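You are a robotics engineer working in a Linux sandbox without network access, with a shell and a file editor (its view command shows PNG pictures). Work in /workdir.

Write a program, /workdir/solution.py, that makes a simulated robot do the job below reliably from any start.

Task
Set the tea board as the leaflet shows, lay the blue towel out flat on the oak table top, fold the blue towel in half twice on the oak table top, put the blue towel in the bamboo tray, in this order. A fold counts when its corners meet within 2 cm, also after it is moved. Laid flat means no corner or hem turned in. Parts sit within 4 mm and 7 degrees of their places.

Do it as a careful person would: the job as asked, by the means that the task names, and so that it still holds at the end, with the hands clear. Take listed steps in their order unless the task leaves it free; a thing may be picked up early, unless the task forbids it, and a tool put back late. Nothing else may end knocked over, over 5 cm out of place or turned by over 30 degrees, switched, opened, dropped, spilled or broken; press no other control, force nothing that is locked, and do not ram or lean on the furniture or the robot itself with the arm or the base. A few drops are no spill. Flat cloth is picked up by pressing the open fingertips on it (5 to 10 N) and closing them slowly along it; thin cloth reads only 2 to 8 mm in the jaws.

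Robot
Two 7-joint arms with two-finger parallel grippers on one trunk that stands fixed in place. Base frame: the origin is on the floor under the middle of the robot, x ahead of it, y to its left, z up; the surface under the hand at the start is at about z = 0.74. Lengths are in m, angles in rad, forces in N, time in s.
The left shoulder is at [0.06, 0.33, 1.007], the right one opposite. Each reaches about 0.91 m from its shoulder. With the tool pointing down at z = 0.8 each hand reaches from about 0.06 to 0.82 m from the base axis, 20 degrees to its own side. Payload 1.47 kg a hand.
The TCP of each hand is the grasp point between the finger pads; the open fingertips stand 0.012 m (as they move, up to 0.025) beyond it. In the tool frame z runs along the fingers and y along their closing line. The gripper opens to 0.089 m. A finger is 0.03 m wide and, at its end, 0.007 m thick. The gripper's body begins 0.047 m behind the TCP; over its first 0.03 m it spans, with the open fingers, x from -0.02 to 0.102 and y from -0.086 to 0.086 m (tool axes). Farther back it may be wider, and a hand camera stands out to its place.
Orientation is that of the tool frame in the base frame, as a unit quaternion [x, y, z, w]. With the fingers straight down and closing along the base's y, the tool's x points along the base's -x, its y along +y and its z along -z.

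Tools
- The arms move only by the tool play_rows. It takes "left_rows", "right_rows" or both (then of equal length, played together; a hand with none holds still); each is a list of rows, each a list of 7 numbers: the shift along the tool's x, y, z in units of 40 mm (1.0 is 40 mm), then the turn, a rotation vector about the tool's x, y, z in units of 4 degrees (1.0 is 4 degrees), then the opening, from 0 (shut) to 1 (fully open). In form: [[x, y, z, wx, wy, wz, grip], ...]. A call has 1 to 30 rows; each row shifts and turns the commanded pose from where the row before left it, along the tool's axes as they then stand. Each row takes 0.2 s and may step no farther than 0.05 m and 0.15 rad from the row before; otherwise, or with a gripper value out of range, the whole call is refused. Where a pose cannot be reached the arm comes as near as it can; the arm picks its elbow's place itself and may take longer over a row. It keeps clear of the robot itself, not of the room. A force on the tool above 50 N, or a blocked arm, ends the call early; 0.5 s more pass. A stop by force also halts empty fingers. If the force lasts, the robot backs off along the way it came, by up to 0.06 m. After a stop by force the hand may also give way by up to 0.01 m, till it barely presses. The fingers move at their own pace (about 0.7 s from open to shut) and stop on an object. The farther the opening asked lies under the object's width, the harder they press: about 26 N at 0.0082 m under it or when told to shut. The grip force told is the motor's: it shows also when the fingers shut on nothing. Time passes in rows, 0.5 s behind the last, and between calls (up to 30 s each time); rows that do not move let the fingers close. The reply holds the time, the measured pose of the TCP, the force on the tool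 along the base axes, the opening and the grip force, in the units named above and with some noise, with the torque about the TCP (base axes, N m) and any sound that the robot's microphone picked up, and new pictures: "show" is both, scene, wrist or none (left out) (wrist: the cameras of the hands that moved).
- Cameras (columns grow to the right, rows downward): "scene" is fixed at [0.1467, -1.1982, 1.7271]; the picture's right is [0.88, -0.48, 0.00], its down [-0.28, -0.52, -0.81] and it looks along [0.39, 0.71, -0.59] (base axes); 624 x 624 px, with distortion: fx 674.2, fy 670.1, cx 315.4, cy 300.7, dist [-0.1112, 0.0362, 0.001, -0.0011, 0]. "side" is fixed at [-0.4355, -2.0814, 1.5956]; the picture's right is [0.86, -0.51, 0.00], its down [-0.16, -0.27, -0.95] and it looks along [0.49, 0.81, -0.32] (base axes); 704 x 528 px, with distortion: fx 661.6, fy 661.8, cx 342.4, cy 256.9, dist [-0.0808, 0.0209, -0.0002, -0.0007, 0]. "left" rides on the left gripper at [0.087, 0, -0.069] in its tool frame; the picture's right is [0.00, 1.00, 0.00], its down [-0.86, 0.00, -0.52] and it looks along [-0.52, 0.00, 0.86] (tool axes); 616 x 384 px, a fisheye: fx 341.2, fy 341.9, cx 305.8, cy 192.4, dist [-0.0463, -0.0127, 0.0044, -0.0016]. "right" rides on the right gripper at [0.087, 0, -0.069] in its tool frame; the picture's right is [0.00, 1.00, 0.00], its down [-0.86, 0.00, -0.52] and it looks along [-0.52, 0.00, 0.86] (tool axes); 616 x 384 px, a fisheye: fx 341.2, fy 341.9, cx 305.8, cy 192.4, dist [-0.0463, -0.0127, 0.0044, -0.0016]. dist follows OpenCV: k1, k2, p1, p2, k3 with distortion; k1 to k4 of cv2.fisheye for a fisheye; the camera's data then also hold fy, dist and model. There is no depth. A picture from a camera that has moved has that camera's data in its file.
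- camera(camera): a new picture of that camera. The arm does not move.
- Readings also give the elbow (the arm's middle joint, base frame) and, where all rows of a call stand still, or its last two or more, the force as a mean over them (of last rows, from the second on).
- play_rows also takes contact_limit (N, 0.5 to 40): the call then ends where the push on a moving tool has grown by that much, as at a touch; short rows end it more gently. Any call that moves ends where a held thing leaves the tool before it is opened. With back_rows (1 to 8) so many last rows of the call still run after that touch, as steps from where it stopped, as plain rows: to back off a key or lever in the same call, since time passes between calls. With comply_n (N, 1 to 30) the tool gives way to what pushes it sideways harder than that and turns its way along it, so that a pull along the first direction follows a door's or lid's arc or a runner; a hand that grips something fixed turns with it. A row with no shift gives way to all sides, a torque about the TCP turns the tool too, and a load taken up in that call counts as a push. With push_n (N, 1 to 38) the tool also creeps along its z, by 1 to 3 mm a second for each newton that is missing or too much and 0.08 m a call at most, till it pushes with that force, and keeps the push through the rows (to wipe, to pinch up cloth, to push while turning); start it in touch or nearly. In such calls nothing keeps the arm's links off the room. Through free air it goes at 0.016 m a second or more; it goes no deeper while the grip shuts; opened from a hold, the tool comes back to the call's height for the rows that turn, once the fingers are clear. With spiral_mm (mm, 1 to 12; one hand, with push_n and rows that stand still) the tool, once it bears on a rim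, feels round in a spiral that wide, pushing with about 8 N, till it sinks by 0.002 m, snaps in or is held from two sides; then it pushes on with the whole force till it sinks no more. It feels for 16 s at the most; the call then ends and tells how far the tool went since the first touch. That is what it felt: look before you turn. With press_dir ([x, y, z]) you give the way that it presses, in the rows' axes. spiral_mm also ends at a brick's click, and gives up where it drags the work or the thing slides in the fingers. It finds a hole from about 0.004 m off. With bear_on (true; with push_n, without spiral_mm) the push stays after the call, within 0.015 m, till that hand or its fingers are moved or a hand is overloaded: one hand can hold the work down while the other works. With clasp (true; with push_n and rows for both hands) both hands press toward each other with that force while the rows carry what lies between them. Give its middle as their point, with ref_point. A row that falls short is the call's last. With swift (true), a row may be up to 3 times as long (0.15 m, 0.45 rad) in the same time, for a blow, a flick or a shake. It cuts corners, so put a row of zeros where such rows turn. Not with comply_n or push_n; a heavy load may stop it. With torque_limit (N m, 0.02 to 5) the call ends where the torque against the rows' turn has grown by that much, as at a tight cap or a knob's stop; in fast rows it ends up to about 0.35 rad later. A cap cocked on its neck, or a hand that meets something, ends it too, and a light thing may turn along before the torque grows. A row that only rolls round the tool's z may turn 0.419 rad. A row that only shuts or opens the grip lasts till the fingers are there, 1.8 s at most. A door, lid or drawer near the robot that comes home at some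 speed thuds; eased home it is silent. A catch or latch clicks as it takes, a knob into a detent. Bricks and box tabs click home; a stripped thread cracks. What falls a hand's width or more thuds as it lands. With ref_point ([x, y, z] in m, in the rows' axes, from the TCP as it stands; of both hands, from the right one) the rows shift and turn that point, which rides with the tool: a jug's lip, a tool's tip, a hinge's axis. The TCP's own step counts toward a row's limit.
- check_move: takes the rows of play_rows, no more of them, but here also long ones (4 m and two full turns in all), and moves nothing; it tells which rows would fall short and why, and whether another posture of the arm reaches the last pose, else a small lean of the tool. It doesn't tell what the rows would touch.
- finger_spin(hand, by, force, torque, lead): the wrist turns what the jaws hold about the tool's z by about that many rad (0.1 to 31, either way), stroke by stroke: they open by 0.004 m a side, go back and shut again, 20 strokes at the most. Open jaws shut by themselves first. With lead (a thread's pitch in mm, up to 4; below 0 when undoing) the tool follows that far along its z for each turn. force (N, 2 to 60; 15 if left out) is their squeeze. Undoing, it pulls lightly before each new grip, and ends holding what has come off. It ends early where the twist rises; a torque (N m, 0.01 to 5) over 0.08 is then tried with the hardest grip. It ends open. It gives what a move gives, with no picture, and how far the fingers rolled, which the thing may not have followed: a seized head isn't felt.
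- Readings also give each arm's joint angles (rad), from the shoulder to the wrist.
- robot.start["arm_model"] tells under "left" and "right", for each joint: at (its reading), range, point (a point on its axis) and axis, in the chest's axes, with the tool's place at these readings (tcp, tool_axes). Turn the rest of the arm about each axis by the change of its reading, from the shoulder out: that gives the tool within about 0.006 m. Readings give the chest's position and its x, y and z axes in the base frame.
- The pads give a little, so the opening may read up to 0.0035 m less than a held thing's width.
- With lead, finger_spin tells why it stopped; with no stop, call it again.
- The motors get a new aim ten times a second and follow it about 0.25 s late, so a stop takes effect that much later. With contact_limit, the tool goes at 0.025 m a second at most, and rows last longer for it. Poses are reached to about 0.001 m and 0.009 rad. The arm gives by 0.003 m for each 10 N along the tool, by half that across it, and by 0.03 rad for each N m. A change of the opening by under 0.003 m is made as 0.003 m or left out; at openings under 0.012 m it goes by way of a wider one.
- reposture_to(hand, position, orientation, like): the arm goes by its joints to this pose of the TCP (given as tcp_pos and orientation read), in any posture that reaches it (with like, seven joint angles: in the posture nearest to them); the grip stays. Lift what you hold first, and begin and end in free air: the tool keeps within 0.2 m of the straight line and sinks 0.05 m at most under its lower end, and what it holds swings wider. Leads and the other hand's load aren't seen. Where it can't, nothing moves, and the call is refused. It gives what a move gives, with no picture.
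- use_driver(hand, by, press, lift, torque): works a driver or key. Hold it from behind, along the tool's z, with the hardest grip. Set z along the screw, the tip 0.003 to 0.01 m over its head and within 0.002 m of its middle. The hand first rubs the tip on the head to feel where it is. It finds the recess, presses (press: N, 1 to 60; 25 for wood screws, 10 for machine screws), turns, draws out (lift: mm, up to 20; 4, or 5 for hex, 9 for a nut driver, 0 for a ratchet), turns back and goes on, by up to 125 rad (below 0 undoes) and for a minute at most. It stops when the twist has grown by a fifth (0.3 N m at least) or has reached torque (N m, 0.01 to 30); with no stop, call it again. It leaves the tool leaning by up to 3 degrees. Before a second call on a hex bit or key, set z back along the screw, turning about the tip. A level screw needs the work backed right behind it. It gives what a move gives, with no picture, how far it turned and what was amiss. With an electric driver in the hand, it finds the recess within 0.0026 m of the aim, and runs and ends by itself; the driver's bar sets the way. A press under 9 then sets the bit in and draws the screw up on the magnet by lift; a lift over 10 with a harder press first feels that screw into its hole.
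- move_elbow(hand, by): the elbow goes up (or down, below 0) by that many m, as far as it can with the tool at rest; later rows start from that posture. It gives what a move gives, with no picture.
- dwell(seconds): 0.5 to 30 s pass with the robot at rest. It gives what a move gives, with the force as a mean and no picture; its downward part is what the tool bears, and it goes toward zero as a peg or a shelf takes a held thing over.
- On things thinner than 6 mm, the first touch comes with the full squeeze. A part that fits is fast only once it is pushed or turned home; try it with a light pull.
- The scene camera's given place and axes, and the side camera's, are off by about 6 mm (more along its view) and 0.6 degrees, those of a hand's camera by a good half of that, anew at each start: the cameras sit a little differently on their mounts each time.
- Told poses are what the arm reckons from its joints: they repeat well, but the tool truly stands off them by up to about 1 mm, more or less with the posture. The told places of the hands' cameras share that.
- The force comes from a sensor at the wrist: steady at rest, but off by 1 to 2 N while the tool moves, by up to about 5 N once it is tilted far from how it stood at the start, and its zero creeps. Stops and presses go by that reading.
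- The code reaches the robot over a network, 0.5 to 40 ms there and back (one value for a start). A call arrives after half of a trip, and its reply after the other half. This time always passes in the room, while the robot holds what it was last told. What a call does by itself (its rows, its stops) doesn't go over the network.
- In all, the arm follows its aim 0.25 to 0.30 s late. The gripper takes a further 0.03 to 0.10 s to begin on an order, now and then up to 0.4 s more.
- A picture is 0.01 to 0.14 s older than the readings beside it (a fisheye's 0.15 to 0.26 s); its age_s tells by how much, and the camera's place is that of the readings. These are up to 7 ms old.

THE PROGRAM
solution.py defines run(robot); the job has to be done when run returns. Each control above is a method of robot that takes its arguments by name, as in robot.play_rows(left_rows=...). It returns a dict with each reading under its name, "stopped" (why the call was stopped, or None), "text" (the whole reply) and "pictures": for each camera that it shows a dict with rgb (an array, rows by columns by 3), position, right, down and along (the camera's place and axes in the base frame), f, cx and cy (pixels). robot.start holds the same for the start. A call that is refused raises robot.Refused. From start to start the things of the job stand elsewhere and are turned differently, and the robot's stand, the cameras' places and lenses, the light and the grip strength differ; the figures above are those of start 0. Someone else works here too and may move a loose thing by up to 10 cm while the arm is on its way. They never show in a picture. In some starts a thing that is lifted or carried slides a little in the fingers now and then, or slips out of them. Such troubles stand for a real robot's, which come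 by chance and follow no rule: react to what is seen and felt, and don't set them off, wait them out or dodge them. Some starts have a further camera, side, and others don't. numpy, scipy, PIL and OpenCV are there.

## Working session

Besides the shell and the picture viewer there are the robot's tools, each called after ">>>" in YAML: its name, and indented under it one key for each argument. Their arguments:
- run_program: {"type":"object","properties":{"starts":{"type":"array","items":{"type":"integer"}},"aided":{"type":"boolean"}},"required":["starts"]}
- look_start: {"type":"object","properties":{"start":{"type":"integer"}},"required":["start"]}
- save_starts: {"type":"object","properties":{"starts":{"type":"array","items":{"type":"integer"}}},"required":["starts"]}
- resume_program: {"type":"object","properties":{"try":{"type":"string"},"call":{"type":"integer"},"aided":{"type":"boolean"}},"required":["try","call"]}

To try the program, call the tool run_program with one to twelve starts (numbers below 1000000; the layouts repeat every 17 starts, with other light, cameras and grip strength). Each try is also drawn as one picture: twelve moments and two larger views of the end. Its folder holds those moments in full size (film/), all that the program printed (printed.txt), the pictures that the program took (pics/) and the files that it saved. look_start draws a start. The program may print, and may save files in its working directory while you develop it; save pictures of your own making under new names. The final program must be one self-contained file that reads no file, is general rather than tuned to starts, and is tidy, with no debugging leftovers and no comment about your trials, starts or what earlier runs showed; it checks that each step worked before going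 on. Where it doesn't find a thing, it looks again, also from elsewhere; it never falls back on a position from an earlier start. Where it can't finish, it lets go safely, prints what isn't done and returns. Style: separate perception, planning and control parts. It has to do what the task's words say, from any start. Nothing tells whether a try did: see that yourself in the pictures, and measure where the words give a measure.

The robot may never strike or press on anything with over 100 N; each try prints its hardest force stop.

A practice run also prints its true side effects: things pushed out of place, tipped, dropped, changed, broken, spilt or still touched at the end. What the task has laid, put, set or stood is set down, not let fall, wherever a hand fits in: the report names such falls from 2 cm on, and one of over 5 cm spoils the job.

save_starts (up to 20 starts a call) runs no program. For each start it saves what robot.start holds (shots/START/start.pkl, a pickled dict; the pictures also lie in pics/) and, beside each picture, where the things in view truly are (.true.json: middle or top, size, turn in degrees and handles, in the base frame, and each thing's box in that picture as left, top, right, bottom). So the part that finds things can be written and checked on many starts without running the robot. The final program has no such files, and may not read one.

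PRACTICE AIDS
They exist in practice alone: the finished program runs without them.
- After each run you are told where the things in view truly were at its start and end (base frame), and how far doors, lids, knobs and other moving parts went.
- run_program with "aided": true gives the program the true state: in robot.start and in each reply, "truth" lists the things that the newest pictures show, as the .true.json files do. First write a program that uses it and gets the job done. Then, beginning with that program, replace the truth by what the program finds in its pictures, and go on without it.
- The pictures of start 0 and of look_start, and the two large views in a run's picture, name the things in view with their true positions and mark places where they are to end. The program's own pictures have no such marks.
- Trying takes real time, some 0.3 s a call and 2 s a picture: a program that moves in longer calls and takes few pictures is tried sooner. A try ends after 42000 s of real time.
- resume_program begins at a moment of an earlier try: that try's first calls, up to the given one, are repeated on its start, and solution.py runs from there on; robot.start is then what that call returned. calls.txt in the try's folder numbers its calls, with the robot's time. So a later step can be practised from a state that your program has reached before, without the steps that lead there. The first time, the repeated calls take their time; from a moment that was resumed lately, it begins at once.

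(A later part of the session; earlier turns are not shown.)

```bash
cd /workdir; ls; ls parts dev old; wc -l parts/*.py
```

```text
build.sh
dev
old
parts
pics
rep
runs
shots
solution.py
start0
dev:
ana13.py
base0.py
cam.py
cfeat.py
close.py
dbg.py
ears.py
exp1.py
exp10.py
exp11.py
exp12.py
exp13.py
exp14.py
exp15.py
exp16.py
exp17.py
exp18.py
exp19.py
exp2.py
exp3.py
exp4.py
exp5.py
exp6.py
exp7.py
exp8.py
exp9.py
folds.py
frames.py
held.py
hems.py
jumps.py
kites.py
lays.py
lib.py
logs.sh
maps.py
mock.py
mont.py
moves.py
plaid.py
plancheck.py
snaps.sh
stage.py
states.py
sum.py
tags.py
tr.py
wrap.py

old:
parts_028

parts:
00_head.py
10_geometry.py
20_view.py
22_tea_sight.py
24_table_sight.py
25_tray_sight.py
26_cloth_sight.py
40_plan.py
44_cloth_plan.py
50_control.py
60_station.py
70_tea.py
75_cloth_hands.py
80_towel.py
    15 parts/00_head.py
    87 parts/10_geometry.py
    72 parts/20_view.py
   262 parts/22_tea_sight.py
    90 parts/24_table_sight.py
    61 parts/25_tray_sight.py
   190 parts/26_cloth_sight.py
   168 parts/40_plan.py
   412 parts/44_cloth_plan.py
   127 parts/50_control.py
    58 parts/60_station.py
   290 parts/70_tea.py
   153 parts/75_cloth_hands.py
   214 parts/80_towel.py
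  2199 total
```

```bash
cd /workdir; cat parts/44_cloth_plan.py
```

```text
# ---------------------------------------------------------------- planning: handling the towel

TIP = finger_reach(0.0)
NEAREST = 0.22              # that a hand on the table should come to its shoulder


@dataclass
class Hold:
    """Where the open fingertips land: to either side of a point, along a way."""
    point: np.ndarray
    way: float
    opening: float

    def pose(self, yaw, z):
        return Pose(at(self.point, z + finger_reach(self.opening)), yaw)


def hem_hold(point, inward, opening):
    """A hold just inside the outline. It raises a ridge, and leaves a flap for the outer finger to draw it flat by."""
    return Hold(point + (0.011 + opening / 2) * heading(inward), inward, opening)


@dataclass
class Lay:
    """A place for cloth of some length, and the way along which the hands drag it there.
    At the end they lean by lean, with the fingers pointing back along the cloth. At first they
    lean by slant, so that one end of the lower hem touches down before the other."""
    length: float
    held: float             # of the length, in and beyond the jaws
    lean: float
    onward: float = 0.0     # how far the hands go on along the table afterward
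    middle: np.ndarray = field(default_factory=lambda: np.zeros(2))
    way: float = 0.0
    slant: np.ndarray = field(default_factory=lambda: np.zeros(2))
    merit: float = 0.0

    SLIDE = 0.075
    LEANS = (0.0, 0.0, 0.0, 0.2, 0.7, 1.0)
    SLANTS = (1.0, 1.0, 1.0, 1.0, 0.5, 0.0)

    def track(self):
        """The way of the fingertips, or of the point between them, with heights over the table.
        It sinks slowly while the lower hem touches down, so that this trails and isn't tucked under."""
        free, last = self.length - self.held, self.length / 2 - self.held
        first = last - free - self.SLIDE
        stops = ((first, free + 0.028), (first + 0.028, free), (first + 0.078, free - 0.012), (first + 0.133, free - 0.032),
                 (last - 0.025, 0.05), (last, 0.014))
        return np.array([at(self.middle + ahead * heading(self.way), height + 0.03 * share * norm(self.slant))
                         for (ahead, height), share in zip(stops, self.SLANTS)])

    def leans(self):
        return [slant * self.slant - share * self.lean * heading(self.way) for share, slant in zip(self.LEANS, self.SLANTS)]

    def across(self):
        """From the right hand to the left one."""
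        side = left_of(heading(self.way))
        return side if side[1] > 0 else -side

    def ends(self, hand, hands, z):
        """Where one of the hands has its fingertips at first, and at the very last."""
        aside = self.across() * math.copysign(SIDE / 2 - 0.03, SHOULDER[hand][1]) * (len(hands) == 2)
        return self.track()[[0, -1]] + at([aside, aside + self.onward * heading(self.way)], z)


@dataclass
class Grasp:
    """Holds for one hand or both, the yaws to take them at, and how far the hands turn afterward."""
    holds: dict
    yaws: dict
    turn: float
    merit: float


class Surroundings:
    """The bare table that the towel may lie on, the things that the hands must keep clear of,
    and the places that a hand has failed to get to."""

    def __init__(self, table, board, tray, clutter, z, barred):
        self.z, self.barred = z, barred
        rim, outs = tray.rim(41)
        self.clutter = np.vstack([clutter] + [at(rim + side * 0.003 * outs, z + TRAY_RIM) for side in (-1, 1)])
        self.inland = table.inland()
        on_board = np.all(abs(turned(MAP_GRID - board.middle[:2], -board.yaw)) < BOARD_SIZE / 2, -1)
        free = table.surface() & (self.inland > 0.005) & ~on_board & (tray.beyond(MAP_GRID) > 0.003)
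        self.room = (ndimage.distance_transform_edt(free) - ndimage.distance_transform_edt(~free) - 0.5) * MAP_STEP

    def room_at(self, points):
        """How far points are from anything but bare table."""
        return self.room[map_cells(points)]

    def inland_at(self, points):
        return self.inland[map_cells(points)]

    def is_barred(self, hand, point):
        return any(hand == other and norm(point - place) < 0.02 for other, place in self.barred)


def fingertips_at(hand, place, yaw, lean=(0.0, 0.0)):
    """The pose with the shut fingertips at a place, leaning outward if the arm needs that."""
    outward = unit(place[:2] - SHOULDER[hand][:2])
    for angle in np.arange(0.0, 1.2, 0.05):
        pose = Pose(place, yaw, np.asarray(lean) + outward * angle)
        pose = pose.shifted(-TIP * pose.axes[:, 2])
        if arm_stretch(hand, pose) < EASY_STRETCH + 0.03 * (place[2] < 0.8):
            break
    return pose


def hand_points(pose, opening):
    """Points all over a hand, as clutter for the other one."""
    shares = np.array(list(itertools.product((0, 0.5, 1), (0, 1), (0, 0.5, 1))))
    local = np.vstack([low + shares * (high - low) for low, high in hand_boxes(opening)])
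    return pose.p + np.vstack([local, local * [1, -1, 1]]) @ pose.axes.T


def arms_apart(places):
    """How far the right arm stays to the right of the left hand, and the left arm to the left of the right one."""
    gaps = []
    for hand, side in (("right", 1), ("left", -1)):
        arm, other = places[hand] - SHOULDER[hand][:2], places[OTHER[hand]] - SHOULDER[hand][:2]
        beyond = other @ unit(arm) > norm(arm)
        gaps.append(norm(other - arm) if beyond else side * other @ left_of(unit(arm)))
    return min(gaps)


def plan_lay(around, hands, lay, width, ways):
    """The lay at its best place and along the best of the ways; or None. With no width, the cloth
    hangs from a tip. It stays over the table all the while, in case it slips."""
    half, along = lay.length / 2, np.linspace(0, 1, 7)[:, None]
    edge = np.array([[half, 0], [half, width / 2], [-half, width / 2], [-half, 0]] if width else
                    [[half, 0], [half, 0.03], [-0.3 * half, 0.11], [-half, 0.02]])
    shape = np.vstack([a + along * (b - a) for a, b in zip(edge, edge[1:])])
    shape = np.vstack([shape, shape * [1, -1], shape * [1, 0]])
    slid = shape[shape[:, 0] < -0.9 * half] - [Lay.SLIDE, 0.0]
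    middles = MAP_GRID[::2][around.room[::2] > 0.07]

    def merits(way):
        hung = middles[:, None] + turned(slid, way)
        room = np.hstack([around.room_at(middles[:, None] + turned(shape, way)), around.room_at(hung) + 0.03])
        merit = (-10 * np.mean(np.maximum(0.05 - room, 0) ** 2, 1) / 0.05 - 4 * np.maximum(0.008 - room.min(1), 0)
                 - np.maximum(0.05 - around.inland_at(hung).min(1), 0) - 0.02 * abs(math.sin(way)) * (len(hands) == 2))
        for hand in SHOULDER:
            merit -= 0.5 * (np.linalg.norm(middles - SHOULDER[hand][:2], axis=1) - 0.62).clip(0)
        for hand in hands:
            ends = replace(lay, way=way).ends(hand, hands, 0.0)
            for place, limit, swing in zip(ends, (0.66 - 0.5 * (lay.length - SIDE), 0.67), (0.0, 0.2 * lay.lean)):
                reach = np.linalg.norm(middles + place[:2] + swing * heading(way) - SHOULDER[hand][:2], axis=1)
                merit -= np.maximum(reach - limit, NEAREST + swing - reach).clip(0) + 0.02 * reach / len(hands)
        return merit

    def hands_fit(placed):
        return all(max(hand_room(fingertips_at(hand, placed.ends(hand, hands, around.z)[1], placed.way + side, placed.leans()[-1]),
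                                 0.04, around.clutter) for side in (-math.pi / 2, math.pi / 2)) > 0.009 for hand in hands)

    table = np.array([merits(way) for way in ways])
    ranked = zip(*np.unravel_index(np.argsort(-table, axis=None)[:3000:6], table.shape))
    return next(filter(hands_fit, (replace(lay, middle=middles[j], way=ways[i], merit=table[i, j]) for i, j in ranked)), None)


def plan_grasp(holds, around, yaws_now, turn=0.0, lay=None):
    """The best yaws for holds, such that the hands still fit when they have turned by turn and
    stand at the end of the lay. The merit is the least room; None if there is none."""
    def options(hand):
        hold, found = holds[hand], []
        for yaw in wrap(hold.way + math.pi / 2, math.pi) + math.pi * np.arange(-3, 4):
            first = last = hold.pose(yaw, around.z)
            if lay:
                last = fingertips_at(hand, lay.ends(hand, holds, around.z)[1], yaw + turn, lay.leans()[-1])
            if wrist_allows(hand, first) and wrist_allows(hand, last) and not around.is_barred(hand, hold.point):
                room = min(3 * hand_room(first, hold.opening, around.clutter) - 0.009,
                           3 * hand_room(last, 0.04, around.clutter) - 0.009,
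                           FULL_STRETCH - arm_stretch(hand, first), norm(hold.point - SHOULDER[hand][:2]) - NEAREST + 0.02)
                found.append((first, last, room))
        return found

    best = None
    for choice in itertools.product(*map(options, holds)):
        room = min(0.03, *(room for _, _, room in choice))
        if len(choice) == 2:
            opening = max(hold.opening for hold in holds.values())
            room = min(room, *(hand_room(choice[0][k], opening, hand_points(choice[1][k], opening)) - 0.012 for k in (0, 1)))
        yaws = {hand: first.yaw for hand, (first, _, _) in zip(holds, choice)}
        merit = room - 0.0005 * sum(abs(yaws[hand] - yaws_now[hand]) for hand in holds)
        if room > 0 and (best is None or merit > best.merit):
            best = Grasp(holds, yaws, turn, merit)
    return best


# ---------------------------------------------------------------- planning: spreading the towel

SPREAD_LEAN = [0.0]
INSETS = [(0.022, 1.0), (0.036, 0.7), (0.052, 0.4)]


def spread_lay(length):
    return Lay(length, 0.044, SPREAD_LEAN[0], onward=0.038)


def hold_at(cloth, index, opening):
    return hem_hold(cloth.outline[index], angle_of(cloth.inward[index]), opening)


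def corner_holds(cloth, corner, side, opening):
    """Holds on one side of a corner (0 is the counterclockwise one), each with its worth."""
    inward = angle_of(corner.sides[side]) + (math.pi / 2, -math.pi / 2)[side]
    for inset, worth in INSETS:
        distances = np.linalg.norm(cloth.outline - corner.point - (inset + 0.4 * corner.missing) * corner.sides[side], axis=1)
        index = np.argmin(distances)
        if inset < 0.03 or (distances[index] < 0.005 and cloth.inward[index] @ heading(inward) > 0.92):
            yield hem_hold(cloth.outline[index], inward, opening), worth


def hold_pairs(cloth, opening):
    """Pairs of holds as (worth, hold, hold, whether both are at corners). Hung from the two ends
    of a hem the towel comes flat; from a corner and another place it shows that corner's neighbour."""
    def is_direct(first, last):
        way = cloth.stretch(first, last)
        return len(way) * cloth.PACE < 1.15 * norm(cloth.outline[way[0]] - cloth.outline[way[-1]]) + 0.02

    straight = np.exp(-(ndimage.maximum_filter1d(abs(cloth.bends(7)), 11, mode="wrap") / 0.7) ** 2)
    for a, b in itertools.permutations(cloth.corners, 2):
        apart, direct = norm(a.point - b.point), is_direct(a.index, b.index)
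        if 0.14 < apart < SIDE + 0.02:
            worth = a.chance * b.chance * (1.0 if direct else 0.55) * min(1.0, 0.2 + 3 * apart)
            for (first, x), (second, y) in itertools.product(corner_holds(cloth, a, 0, opening), corner_holds(cloth, b, 1, opening)):
                yield worth * x * y, first, second, direct and apart > SIDE - 0.04
    for corner, side in itertools.product(cloth.corners, (0, 1)):
        for index in range(0, len(cloth.outline), 6):
            ends = (corner.index, index) if side == 0 else (index, corner.index)
            way, apart = cloth.stretch(*ends), norm(cloth.outline[index] - corner.point)
            if 0.14 < apart < SIDE and len(way) < 0.55 * len(cloth.outline):
                on_hem = cloth.hem[way].mean() * cloth.hem[index] * is_direct(*ends)
                worth = (corner.chance * straight[index] * (0.08 + 0.14 * cloth.level[index] + 1.5 * apart * on_hem)
                         * min(1.0, 0.3 / (len(way) * cloth.PACE)))
                for first, x in corner_holds(cloth, corner, side, opening):
                    yield worth * x, first, hold_at(cloth, index, opening), False


def plan_two_hand_spread(cloth, around, yaws_now, opening):
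    """A grasp and a lay that drags the cloth after the hands without turning it over; or None."""
    lays, best, best_worth = {}, None, 0.015
    for worth, a, b, whole_hem in sorted(hold_pairs(cloth, opening), key=lambda pair: -pair[0])[:150]:
        for right, left in ((a, b), (b, a)):
            across = left.point - right.point
            if worth <= best_worth or unit(across)[1] < -0.35 or arms_apart({"left": left.point, "right": right.point}) < 0.13:
                continue
            way = 0.0 if (cloth.middle - right.point) @ left_of(across) > 0 else math.pi
            if (way, whole_hem) not in lays:
                lays[way, whole_hem] = plan_lay(around, list(SHOULDER), spread_lay(SIDE if whole_hem else SIDE + 0.04), SIDE,
                                                way + np.radians(np.arange(-20, 21, 5)))
            lay = lays[way, whole_hem]
            if lay is None:
                continue
            turn = wrap(angle_of(lay.across()) - angle_of(across))
            grasp = plan_grasp({"right": right, "left": left}, around, yaws_now, turn, lay)
            merit = grasp and worth * (0.85 + 5 * grasp.merit) * (1 - 0.1 * abs(turn)) * math.exp(2 * lay.merit)
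            if grasp and merit > best_worth:
                best, best_worth = (grasp, lay), merit
    return best


def plan_turn(hand, hold, facing, lay, around, yaws_now):
    """A grasp for one hand, which then turns what faces one way into the way of the lay; or None."""
    turn = wrap(lay.way - facing)
    grasps = [plan_grasp({hand: hold}, around, yaws_now, choice, lay) for choice in (turn, turn - math.copysign(2 * math.pi, turn))]
    return max(filter(None, grasps), key=lambda grasp: grasp.merit - 0.003 * abs(grasp.turn), default=None)


def best_plan(plans):
    return max((plan for plan in plans if plan[0]), default=None,
               key=lambda plan: plan[0].merit + plan[1].merit - 0.004 * abs(plan[0].turn))


def plan_tip_lay(around, hand):
    return plan_lay(around, [hand], spread_lay(1.3 * SIDE), 0.0, np.radians(np.arange(0, 360, 15)))


def plan_hanging(holds, around, yaws_now, middle):
    """A grasp for one hand at the worthiest hold that it can take, and a lay; or None."""
    lays = {hand: plan_tip_lay(around, hand) for hand in SHOULDER}
    for _, hold in sorted(holds, key=lambda entry: -entry[0]):
        plan = best_plan((plan_turn(hand, hold, angle_of(hold.point - middle), lay, around, yaws_now), lay)
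                         for hand, lay in lays.items() if lay)
        if plan:
            return plan
    return None


def plan_one_hand_spread(cloth, around, yaws_now, opening):
    """Like plan_two_hand_spread, for one hand: hung from one tip, all of the cloth comes loose."""
    holds = [(worth * (0.2 + corner.chance + max(0.0, corner.sides[0] @ corner.sides[1])), hold)
             for corner in cloth.corners for side in (0, 1) for hold, worth in corner_holds(cloth, corner, side, opening)]
    holds += [(0.1 * cloth.level[index], hold_at(cloth, index, opening)) for index in range(0, len(cloth.outline), 12)]
    return plan_hanging(holds, around, yaws_now, cloth.middle)


def plan_unfold(cloth, around, yaws_now, opening):
    """The same for a towel that lies in layers: a small pinch on top of them takes only the uppermost."""
    holds = [(corner.chance, Hold(corner.point + 0.042 * unit(corner.sides.sum(0)), angle_of(side), opening))
             for corner in cloth.corners for side in corner.sides]
    holds += [(0.0, Hold(cloth.middle + 0.01 * way, angle_of(way), opening)) for way in spokes(6)]
    return plan_hanging(holds, around, yaws_now, cloth.middle)


def corner_strokes(frame, leeway):
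    """Strokes out along the diagonal at the corners that look short."""
    inwards = [unit(frame.corners.mean(0) - corner) for corner in frame.corners]
    return [Hold(corner + 0.048 * inward, angle_of(inward), 0.08)
            for corner, inward, gap in zip(frame.corners, inwards, frame.gaps) if gap > leeway]


def plan_stroke(stroke, around, yaws_now):
    grasps = [plan_grasp({hand: stroke}, around, yaws_now) for hand in SHOULDER]
    return max(filter(None, grasps), default=None,
               key=lambda grasp: grasp.merit - 0.05 * norm(stroke.point - SHOULDER[next(iter(grasp.holds))][:2]))


# ---------------------------------------------------------------- planning: folding and stowing
# The towel is folded by pinching up its middle line: the halves hang side by side and are laid down together.

FOLD_LEAN = 0.6


def plan_first_fold(cloth, around, yaws_now):
    """A grasp on both ends of a middle line of the flat towel, and a lay; or None."""
    lay = plan_lay(around, list(SHOULDER), Lay(SIDE / 2, 0.028, FOLD_LEAN), SIDE, np.radians(np.arange(-20, 21, 5)))
    plans = []
    for edge in (0, 1) if lay else ():
        lines = [cloth.frame.between(edge, share) for share in (0.085, 0.915)]
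        right, left = sorted((Hold(cloth.halfway(a, b), angle_of(b - a), 0.044) for a, b in lines),
                             key=lambda hold: hold.point[1])
        if arms_apart({"left": left.point, "right": right.point}) > 0.13:
            turn = wrap(angle_of(lay.across()) - angle_of(left.point - right.point))
            plans.append((plan_grasp({"right": right, "left": left}, around, yaws_now, turn, lay), lay))
    return best_plan(plans)


@dataclass
class Wall:
    """A side of the tray: the middle of its outer foot, and the way from there into the tray.
    The folded towel's spine is rested on it, so that a finger gets under all four layers."""
    foot: np.ndarray
    way: float

    SHORT = 0.05            # how far before the wall the fold is laid flat
    HELD = 0.021            # how much of the spine is in the jaws
    SCOOP_LEAN, SCOOP_OPENING = 0.7, 0.06

    def places(self, *stops):
        """Places by how far they are past the wall and over the table."""
        return np.array([at(self.foot + past * heading(self.way), height) for past, height in stops])

    def lean(self, angle):
        return -angle * heading(self.way)

    def lay(self, slant=np.zeros(2)):
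        middle = self.foot - (self.SHORT + SIDE / 4) * heading(self.way)
        return Lay(SIDE / 2, self.HELD, FOLD_LEAN, middle=middle, way=self.way, slant=slant)

    def way_onto(self):
        """The fingertips' way from the end of the lay onto the rim."""
        return self.places((-0.03, TRAY_RIM + 0.014), (0.0, TRAY_RIM + 0.014), (0.005, TRAY_RIM + 0.008))

    def way_in(self):
        """The fingertips' way from the rim to where the towel lies in the middle of the tray."""
        end = TRAY_HALF + 0.005 + SIDE / 4 - self.HELD
        return self.places((0.02, 0.05), (end - 0.025, 0.05), (end, TRAY_FLOOR + 0.016))

    def scoop_pose(self, tip, yaw, opening):
        """The leaning hand with the inner edge of its lower fingertip at a place."""
        pose = Pose(tip, yaw, self.lean(self.SCOOP_LEAN))
        across = at(-heading(self.way) * math.cos(self.SCOOP_LEAN), math.sin(self.SCOOP_LEAN))
        return pose.shifted(opening / 2 * across - finger_reach(opening) * pose.axes[:, 2])

    def way_under(self):
        """The lower fingertip's way down into the tray, under the spine and up with it."""
        return self.places((0.065, 0.07), (0.052, 0.022), (0.05, 0.013), (0.022, 0.013), (0.012, 0.02), (0.005, 0.029))


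def tray_walls(tray):
    return [Wall(tray.middle - (TRAY_HALF + 0.0025) * heading(way), way) for way in tray.yaw + np.arange(4) * math.pi / 2]


def wall_merit(wall, hand, around):
    """Zero if there is room to lay the towel before a wall, and the arm reaches all the way."""
    lay = wall.lay()
    shape = turned(plane_grid((-SIDE / 4 - 0.03, -SIDE / 4), (SIDE / 4, SIDE / 4 + 0.001), SIDE / 12).reshape(-1, 2), wall.way)
    room = min(around.room_at(lay.middle + shape).min() - 0.008, around.room_at(lay.track()[1]) + 0.02,
               around.inland_at(lay.track()[0]) - 0.03)
    reaches = [norm(place[:2] + swing * heading(wall.way) - SHOULDER[hand][:2])
               for place, swing in ((lay.track()[0], 0.0), (wall.foot, 0.16), (wall.way_in()[-1], 0.13))]
    return 4 * min(room, 0.0) + min(0.0, 0.68 - max(reaches)) + min(0.0, min(reaches) - 0.27)


def plan_second_fold(cloth, spine, around, yaws_now, tray):
    """Two grasps for one hand across the middle of the once folded towel, a lay and the wall that
    it leads to; or None. The first fold is the edge that faces the way spine. There both layers
    must rise together, so the first grasp raises a ridge from there, and the second one takes it."""
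    frame = cloth.frame
    edge = (frame.facing(spine) + 3) % 4
    lines = [frame.between(edge, 1 - inset / frame.sides[edge]) for inset in (0.018, 0.075)]
    ridge, hold = (Hold(cloth.halfway(a, b), angle_of(b - a), opening) for (a, b), opening in zip(lines, (0.072, 0.05)))
    plans = []
    for wall, hand, side in itertools.product(tray_walls(tray), SHOULDER, (0.0, math.pi)):
        merit = wall_merit(wall, hand, around)
        grasp = merit > -0.15 and plan_turn(hand, hold, hold.way + side, wall.lay(), around, yaws_now)
        first = grasp and plan_grasp({hand: ridge}, around, grasp.yaws)
        if first:
            lay = wall.lay(0.2 * turned(unit(hold.point - ridge.point), grasp.turn))
            plans.append((grasp, replace(lay, merit=merit + first.merit), first, wall))
    return best_plan(plans)
```

```bash
cd /workdir; cat parts/75_cloth_hands.py parts/80_towel.py
```

```text
# ---------------------------------------------------------------- control: hands on the towel

PUSH = [5]


class ClothHands:
    """Pinches the towel with one hand or two, moves it by the fingertips and lets go of it."""

    EMPTY = 0.0007          # jaws that close to less than this hold nothing
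    FIRM = 0.0013           # and to less than this, too little
    ASIDE = 0.22            # how far outward a hand waits that has nothing to do

    def __init__(self, station):
        self.station, self.arms, self.z = station, station.arms, station.z
        self.hands = []

    def tips(self, hand):
        pose = self.arms.pose(hand)
        return pose.p + TIP * pose.axes[:, 2]

    def middle(self):
        return np.mean([self.tips(hand) for hand in self.hands], axis=0)

    def yaws(self):
        return {hand: self.arms.pose(hand).yaw for hand in SHOULDER}

    def holding(self):
        return [hand for hand in self.hands if self.arms.opening(hand) > self.EMPTY]

    def approach(self, grasp, shut=False):
        """Brings the hands over their holds; a hand that has none gets out of the way."""
        poses = {hand: hold.pose(grasp.yaws[hand], self.z).shifted(0.07 * UP) for hand, hold in grasp.holds.items()}
        openings = {hand: 0.0 if shut else hold.opening for hand, hold in grasp.holds.items()}
        if len(poses) == 1:
            other = OTHER[next(iter(poses))]
            return self.station.travel({**poses, other: self.station.home(other, self.ASIDE)}, openings, rest=1, ceiling=0.15)
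        across = poses["left"].p - poses["right"].p
        more = unit(across) * max(0.0, 0.26 - norm(across)) / 2 + 0.055 * UP
        wide = {"left": poses["left"].shifted(more), "right": poses["right"].shifted(more * [-1, -1, 1])}
        return self.station.travel(wide, openings, ceiling=0.15) and \
            self.arms.move({hand: [within_reach(hand, pose)] for hand, pose in poses.items()}, speed=0.15, rest=1)

    def touch_down(self, poses):
        """Lowers the hands to poses in which the fingertips would be on the table; False if something is in the way."""
        self.hands = list(poses)
        if not self.arms.move({hand: [pose.shifted(0.028 * UP)] for hand, pose in poses.items()}, speed=0.12):
            return False
        self.arms.move({hand: [pose.shifted(0.004 * UP)] for hand, pose in poses.items()}, speed=0.025, contact_limit=8)
        return all(self.arms.pose(hand).p[2] < pose.p[2] + 0.018 for hand, pose in poses.items())

    def pinch(self, grasp):
        """Presses the open fingertips down and shuts them slowly; True if every hand has cloth."""
        if not self.touch_down({hand: hold.pose(grasp.yaws[hand], self.z) for hand, hold in grasp.holds.items()}):
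            return False
        opening = max(hold.opening for hold in grasp.holds.values())
        self.arms.jaws(dict.fromkeys(self.hands, 0.0), rows=round(opening / 0.0068), before=6, after=1, push_n=7)
        return all(self.FIRM < self.arms.opening(hand) and self.tips(hand)[2] < self.z + 0.018 for hand in self.hands)

    def shift_grip(self, grasp):
        """Lets go of a pinched ridge, which stays standing, and takes it at another place, just over the table."""
        (hand, hold), = grasp.holds.items()
        pose = hold.pose(grasp.yaws[hand], self.z)
        self.arms.jaws({hand: 0.025}, rows=2, shifts={hand: 0.004 * UP})
        self.arms.go(hand, self.arms.pose(hand).shifted(0.04 * UP), speed=0.1)
        return (self.arms.go(hand, pose.shifted(0.045 * UP), opening=hold.opening, speed=0.1, rest=1)
                and self.arms.go(hand, pose.shifted(0.006 * UP), speed=0.05)
                and self.arms.jaws({hand: 0.0}, rows=6, after=2) and self.arms.opening(hand) > self.FIRM)

    def scoop(self, hand, wall):
        """Slips the lower finger under the spine that rests on a wall, and shuts the upper one on it."""
        self.hands, yaw = [hand], self.arms.pose(hand).yaw
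        way = wall.way_under() + self.z * UP
        poses = [wall.scoop_pose(tip, yaw, wall.SCOOP_OPENING) for tip in way]
        return (self.arms.go(hand, poses[1], speed=0.08) and self.arms.go(hand, *poses[2:], speed=0.025, contact_limit=6)
                and self.arms.jaws({hand: 0.0}, rows=7, after=2, shifts={hand: wall.scoop_pose(way[-1], yaw, 0.004).p - poses[-1].p})
                and self.arms.opening(hand) > self.FIRM)

    def smooth(self, grasp):
        """Presses the shut fingertips on the cloth and opens them, which draws out a crease."""
        (hand, hold), = grasp.holds.items()
        if self.touch_down({hand: replace(hold, opening=0.0).pose(grasp.yaws[hand], self.z)}):
            self.arms.jaws({hand: hold.opening}, rows=round(hold.opening / 0.008), before=3, after=1, push_n=5)
        self.lift_off()

    def carry(self, way, turns=None, leans=None, slack=0.0, speed=0.2, **options):
        """Takes the point between the fingertips along a way; turns and leans, if given, are the
        hands' at each stop. True if it got there with the cloth in all hands."""
        paths = {}
        for hand in self.hands:
            offset, yaw = (self.tips(hand) - self.middle())[:2], self.arms.pose(hand).yaw
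            paths[hand] = [fingertips_at(hand, place + at(turned(offset - slack / 2 * unit(offset), turn), 0.0), yaw + turn, lean)
                           for place, turn, lean in zip(way, turns or [0.0] * len(way), leans or [(0, 0)] * len(way))]
        return self.arms.move(paths, speed=speed, **options) and self.holding() == self.hands

    def stretch(self, most):
        """Draws the hands apart until the cloth is taut."""
        apart = norm(self.tips("left") - self.tips("right"))
        if apart < most - 0.004:
            self.carry([self.middle()], slack=apart - most, speed=0.014, contact_limit=2.5)

    def hang(self, lay, turn, speed):
        """Lifts the cloth and turns it on the way to the start of the lay."""
        start, first = self.middle(), lay.track()[0] + self.z * UP
        high = at(lay.middle if lay.length > 0.75 * SIDE else start, first[2])
        rise = [start + 0.04 * UP, at((2 * start + high) / 3, self.z + 0.62 * (high[2] - self.z)), high]
        shares = (0.25, 0.5, 0.75, 1.0)
        return self.carry(rise + [high + share * (first - high) for share in shares],
                          [0, 0, 0] + [share * turn for share in shares], [(0, 0)] * 6 + [lay.slant],
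                          slack=0.003, speed=speed, rest=2)

    def lay_down(self, lay, speed):
        return self.carry(lay.track() + self.z * UP, leans=lay.leans(), slack=0.004, speed=speed, rest=1)

    def draw_flat(self, lay):
        """Presses the held ridge on the table and opens the jaws, which draws it flat. The hands
        go on meanwhile, so that the fingers behind don't push the cloth back."""
        ahead = at(heading(lay.way), 0.0)
        if not self.carry([at(self.middle(), self.z + 0.006) + 0.008 * ahead], speed=0.03):
            return False
        lines = {hand: self.arms.pose(hand).axes[:, 1] for hand in self.hands}
        self.arms.jaws(dict.fromkeys(self.hands, 0.045), rows=7, before=5, after=1, push_n=PUSH[0],
                       shifts={hand: (lay.onward - 0.008) * (line @ ahead) * line for hand, line in lines.items()})
        self.lift_off()
        return True

    def lift_off(self):
        self.arms.move({hand: [self.arms.pose(hand).shifted(0.06 * UP)] for hand in self.hands}, speed=0.1)
        self.hands = []

    def draw(self, wall, way, leans):
        """Draws the held spine along a way toward a wall of the tray, or over it."""
        return self.carry(way + self.z * UP, leans=[wall.lean(angle) for angle in leans], speed=0.08, rest=1)

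    def set_down(self, place):
        """Brings held cloth down on the table as it comes, as near to a place as the arms allow."""
        for share in (1.0, 0.5, 0.0):
            here = self.middle()
            over = here + share * (at(place, min(here[2], self.z + 0.22)) - here)
            if here[2] > self.z + 0.035 and self.holding():
                self.hands = self.holding()
                self.carry([over, at(over, self.z + 0.025)], speed=0.12)

    def let_go(self, way=None):
        """Opens the jaws and lifts them, drawing them off the cloth along a way."""
        away = np.zeros(2) if way is None else heading(way)
        self.arms.jaws(dict.fromkeys(self.hands, 0.05 if way is None else 0.03), rows=2)
        poses = {hand: self.arms.pose(hand) for hand in self.hands}
        self.arms.move({hand: [fingertips_at(hand, self.tips(hand) + by, pose.yaw, pose.lean)
                               for by in (at(0.03 * away, 0.018), at(0.035 * away, 0.07))]
                        for hand, pose in poses.items()}, speed=0.1)
        self.hands = []

# ---------------------------------------------------------------- the job: the towel

class Towel:
    """Spreads the towel, folds it twice and lays it in the tray. The right hand does the looking."""

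    LOOKOUTS = ((0.42, 0.16), (0.4, -0.2), (0.3, 0.2), (0.55, 0.1), (0.45, -0.45))
    ROUNDS, SPREADS, STROKES = 6, 40, 2

    def __init__(self, station, tea):
        self.station, self.arms, self.tea, self.z = station, station.arms, tea, station.z
        self.hands = ClothHands(station)
        self.cloth = self.tray = self.around = None
        self.place = tea.towel[:, :2].mean(0) if len(tea.towel) else np.array(self.LOOKOUTS[0])
        self.barred = []            # hands and the places that they have failed to get to
        self.spine = 0.0            # the way that the first fold faces
        self.wall = self.stower = self.stow_yaw = None
        self.misses = 0

    def run(self):
        self.look()
        for _ in range(self.ROUNDS):
            self.spread()
            if self.fold_once() and self.fold_again() and self.stow():
                return
            self.loosen()
        raise Unfinished("the towel is not folded in the tray")

    # -- looking

    def view_of(self, place):
        """A picture from high over a place, with the left hand out of it."""
        out = place - SHOULDER["right"][:2]
        slope = 1.6 * max(0.0, norm(out) - 0.72)
        pose = looking_at(at(place - 0.07 * unit(out), self.z), 0.45, angle_of(out) - math.pi, 0.6 + slope)
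        aside = np.array([0.36, np.clip(place[1] + 0.36, 0.45, 0.65), self.z + 0.28])
        self.station.travel({"right": pose, "left": Pose(aside, allowed_yaw("left", aside, self.arms.pose("left").yaw))},
                            {"right": MAX_OPENING}, rest=2, ceiling=0.15)
        view = self.station.view("right")
        self.station.table.add(view, self.z)
        return view

    def find_tray(self):
        for place in ([] if self.tray is None else [self.tray.middle]) + [np.array(place) for place in self.LOOKOUTS]:
            found = find_tray(self.view_of(place), self.z)
            if found:
                self.tray = found
                return
        raise Unfinished("the tray was not found")

    def look(self, height=0.0):
        """Finds the towel, whose edges are at some height; the tray and the free room are brought up to date as well."""
        lookouts = iter(self.LOOKOUTS)
        for _ in range(len(self.LOOKOUTS) + 3):
            view = self.view_of(self.place)
            cloth = Cloth(view, self.z + height, self.place)
            moved, self.place = norm(cloth.middle - self.place), cloth.middle
            if cloth.whole or (cloth.found and moved < 0.02):
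                break
            if not cloth.found:
                self.place = np.array(next(lookouts, self.LOOKOUTS[0]))
        if not cloth.found:
            raise Unfinished("the towel was not found")
        if self.tray is None or fit_tray(view, self.tray, self.z).quality < 0.6:
            self.tray = find_tray(view, self.z) or self.tray
        if self.tray is None:
            self.find_tray()
        self.station.table.add_under(cloth.grid[cloth.mask][::5])
        self.tea.towel = np.zeros((0, 3))
        self.cloth = cloth
        self.around = Surroundings(self.station.table, self.tea.board, self.tray, self.tea.clutter(), self.z, self.barred)

    def still_there(self, grasp):
        """Whether the hands, over their holds, see the towel where it was."""
        radius, leeway = (0.14 if self.cloth.frame else 0.06), (0.008 if self.cloth.is_open() else 0.018)
        return all(self.cloth.moved(self.station.view(hand), hold.point, radius, self.z) < leeway
                   for hand, hold in grasp.holds.items())

    # -- handling

    def take(self, grasp):
        """Pinches the towel; if that fails, looks at it again."""
        if not self.hands.approach(grasp):
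            self.barred += [(hand, hold.point) for hand, hold in grasp.holds.items()]
        elif self.still_there(grasp):
            if self.hands.pinch(grasp):
                self.misses, self.barred = 0, []
                return True
            self.hands.let_go()
        self.misses += 1
        self.look()
        return False

    def hang_and_lay(self, grasp, lay, speed, taut=False):
        """Lays the held towel down, still holding it. True if it went as planned."""
        hands = self.hands
        if not hands.hang(lay, grasp.turn, speed):
            return False
        if taut:
            hands.stretch(SIDE - 0.02)
        return hands.holding() == hands.hands and hands.lay_down(lay, speed)

    def put_down(self, lay):
        """Lets go of the towel, after bringing it down on the table if it is not there yet."""
        hands = self.hands
        if len(hands.holding()) == 1 < len(hands.hands):
            hands.hands = hands.holding()
            empty = OTHER[hands.hands[0]]
            self.station.travel({empty: self.station.home(empty, hands.ASIDE)})
            if hands.middle()[2] > self.z + 0.2:
                lay = plan_tip_lay(self.around, hands.hands[0]) or lay
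                hands.lay_down(lay, 0.2)
        hands.set_down(lay.middle)
        self.place = lay.middle
        hands.let_go(lay.way)

    def lay_anew(self, *planners):
        """Hangs the towel up and lays it down as the first planner that finds a way says."""
        opening = 0.042 + 0.01 * (self.misses % 3)
        plan = next(filter(None, (planner(self.cloth, self.around, self.hands.yaws(), opening) for planner in planners)), None)
        if plan is None:
            raise Unfinished("the towel lies where it cannot be taken")
        grasp, lay = plan
        if not self.take(grasp):
            return False
        self.place = lay.middle
        if not (self.hang_and_lay(grasp, lay, speed=0.2, taut=len(grasp.holds) == 2) and self.hands.draw_flat(lay)):
            self.put_down(lay)
        self.look()
        return True

    def smooth(self, leeway):
        """Makes one stroke, as that may shift the towel; False if there is none to make."""
        for stroke in corner_strokes(self.cloth.frame, leeway):
            grasp = plan_stroke(stroke, self.around, self.hands.yaws())
            if grasp and self.hands.approach(grasp, shut=True):
                self.hands.smooth(grasp)
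                self.look()
                return True
        return False

    # -- the steps

    def spread(self):
        """Lays the towel anew until it lies open, then smooths it. Where that gets no further,
        it is hung from one tip."""
        best, stalled, strokes, leeway = 0.0, 0.0, 0, 0.0075
        others = itertools.cycle((plan_one_hand_spread, plan_unfold))
        for _ in range(self.SPREADS):
            cloth = self.cloth
            if cloth.is_open() and strokes < self.STROKES and self.smooth(leeway):
                strokes += 1
                continue
            if cloth.is_flat(leeway):
                return
            if not self.misses:
                stalled = 0.0 if cloth.area > best + 0.004 else stalled + np.interp(cloth.area / SIDE ** 2, (0.7, 0.9), (1.0, 0.25))
                best = max(best, cloth.area)
            planners = [plan_two_hand_spread, plan_one_hand_spread, plan_unfold]
            if stalled >= 2 or self.misses >= 3:
                planners, best, stalled = [next(others)] + planners, 0.0, 0.0
            if self.lay_anew(*planners):
                strokes = 0
        raise Unfinished("the towel did not come flat")

    def loosen(self):
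        """Undoes a fold that is not good enough, or moves an open towel that could not be folded where it lay."""
        for _ in range(3):
            first = plan_two_hand_spread if self.cloth.is_open() else plan_unfold
            if self.lay_anew(first, plan_one_hand_spread, plan_unfold):
                return

    def fold_once(self):
        for _ in range(3):
            plan = self.cloth.is_open() and plan_first_fold(self.cloth, self.around, self.hands.yaws())
            if plan and self.take(plan[0]):
                done = self.hang_and_lay(*plan, speed=0.11)
                self.put_down(plan[1])
                self.spine = plan[1].way
                self.look(0.002)
                return done and self.is_folded(SIDE, SIDE / 2)
        return False

    def fold_again(self):
        """Makes the second fold on the table, and leaves it leaning against a wall of the tray."""
        for _ in range(3):
            plan = self.is_folded(SIDE, SIDE / 2) and plan_second_fold(self.cloth, self.spine, self.around, self.hands.yaws(), self.tray)
            if plan and self.take(plan[2]):
                grasp, lay, _, self.wall = plan
                self.stower, = grasp.holds
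                done = (self.hands.shift_grip(grasp) and self.hang_and_lay(grasp, lay, speed=0.11)
                        and self.hands.draw(self.wall, self.wall.way_onto(), [FOLD_LEAN] * 3))
                yaw = self.arms.pose(self.stower).yaw
                self.put_down(lay)
                self.place, self.stow_yaw = self.wall.foot - SIDE / 4 * heading(self.wall.way), yaw
                self.look(0.004)
                return done and self.is_folded(SIDE / 2, SIDE / 2)
        return False

    def stow(self):
        hands, wall, hand = self.hands, self.wall, self.stower
        over = wall.scoop_pose(wall.way_under()[0] + self.z * UP, self.stow_yaw, wall.SCOOP_OPENING)
        done = self.station.travel({hand: over, OTHER[hand]: self.station.home(OTHER[hand], hands.ASIDE)},
                                   {hand: wall.SCOOP_OPENING}, rest=1, ceiling=0.15)
        if done:
            self.station.view(hand)
            done = hands.scoop(hand, wall) and hands.draw(wall, wall.way_in(), (0.7, 0.6, 0.5))
            hands.let_go(wall.way)
        self.place = self.tray.middle
        self.look(TRAY_FLOOR + 0.004)
        return done and self.is_folded(SIDE / 2, SIDE / 2) and self.tray.beyond(self.cloth.outline).max() < 0

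    def is_folded(self, length, width):
        return self.cloth.misfit(length, width) < 0.02
```

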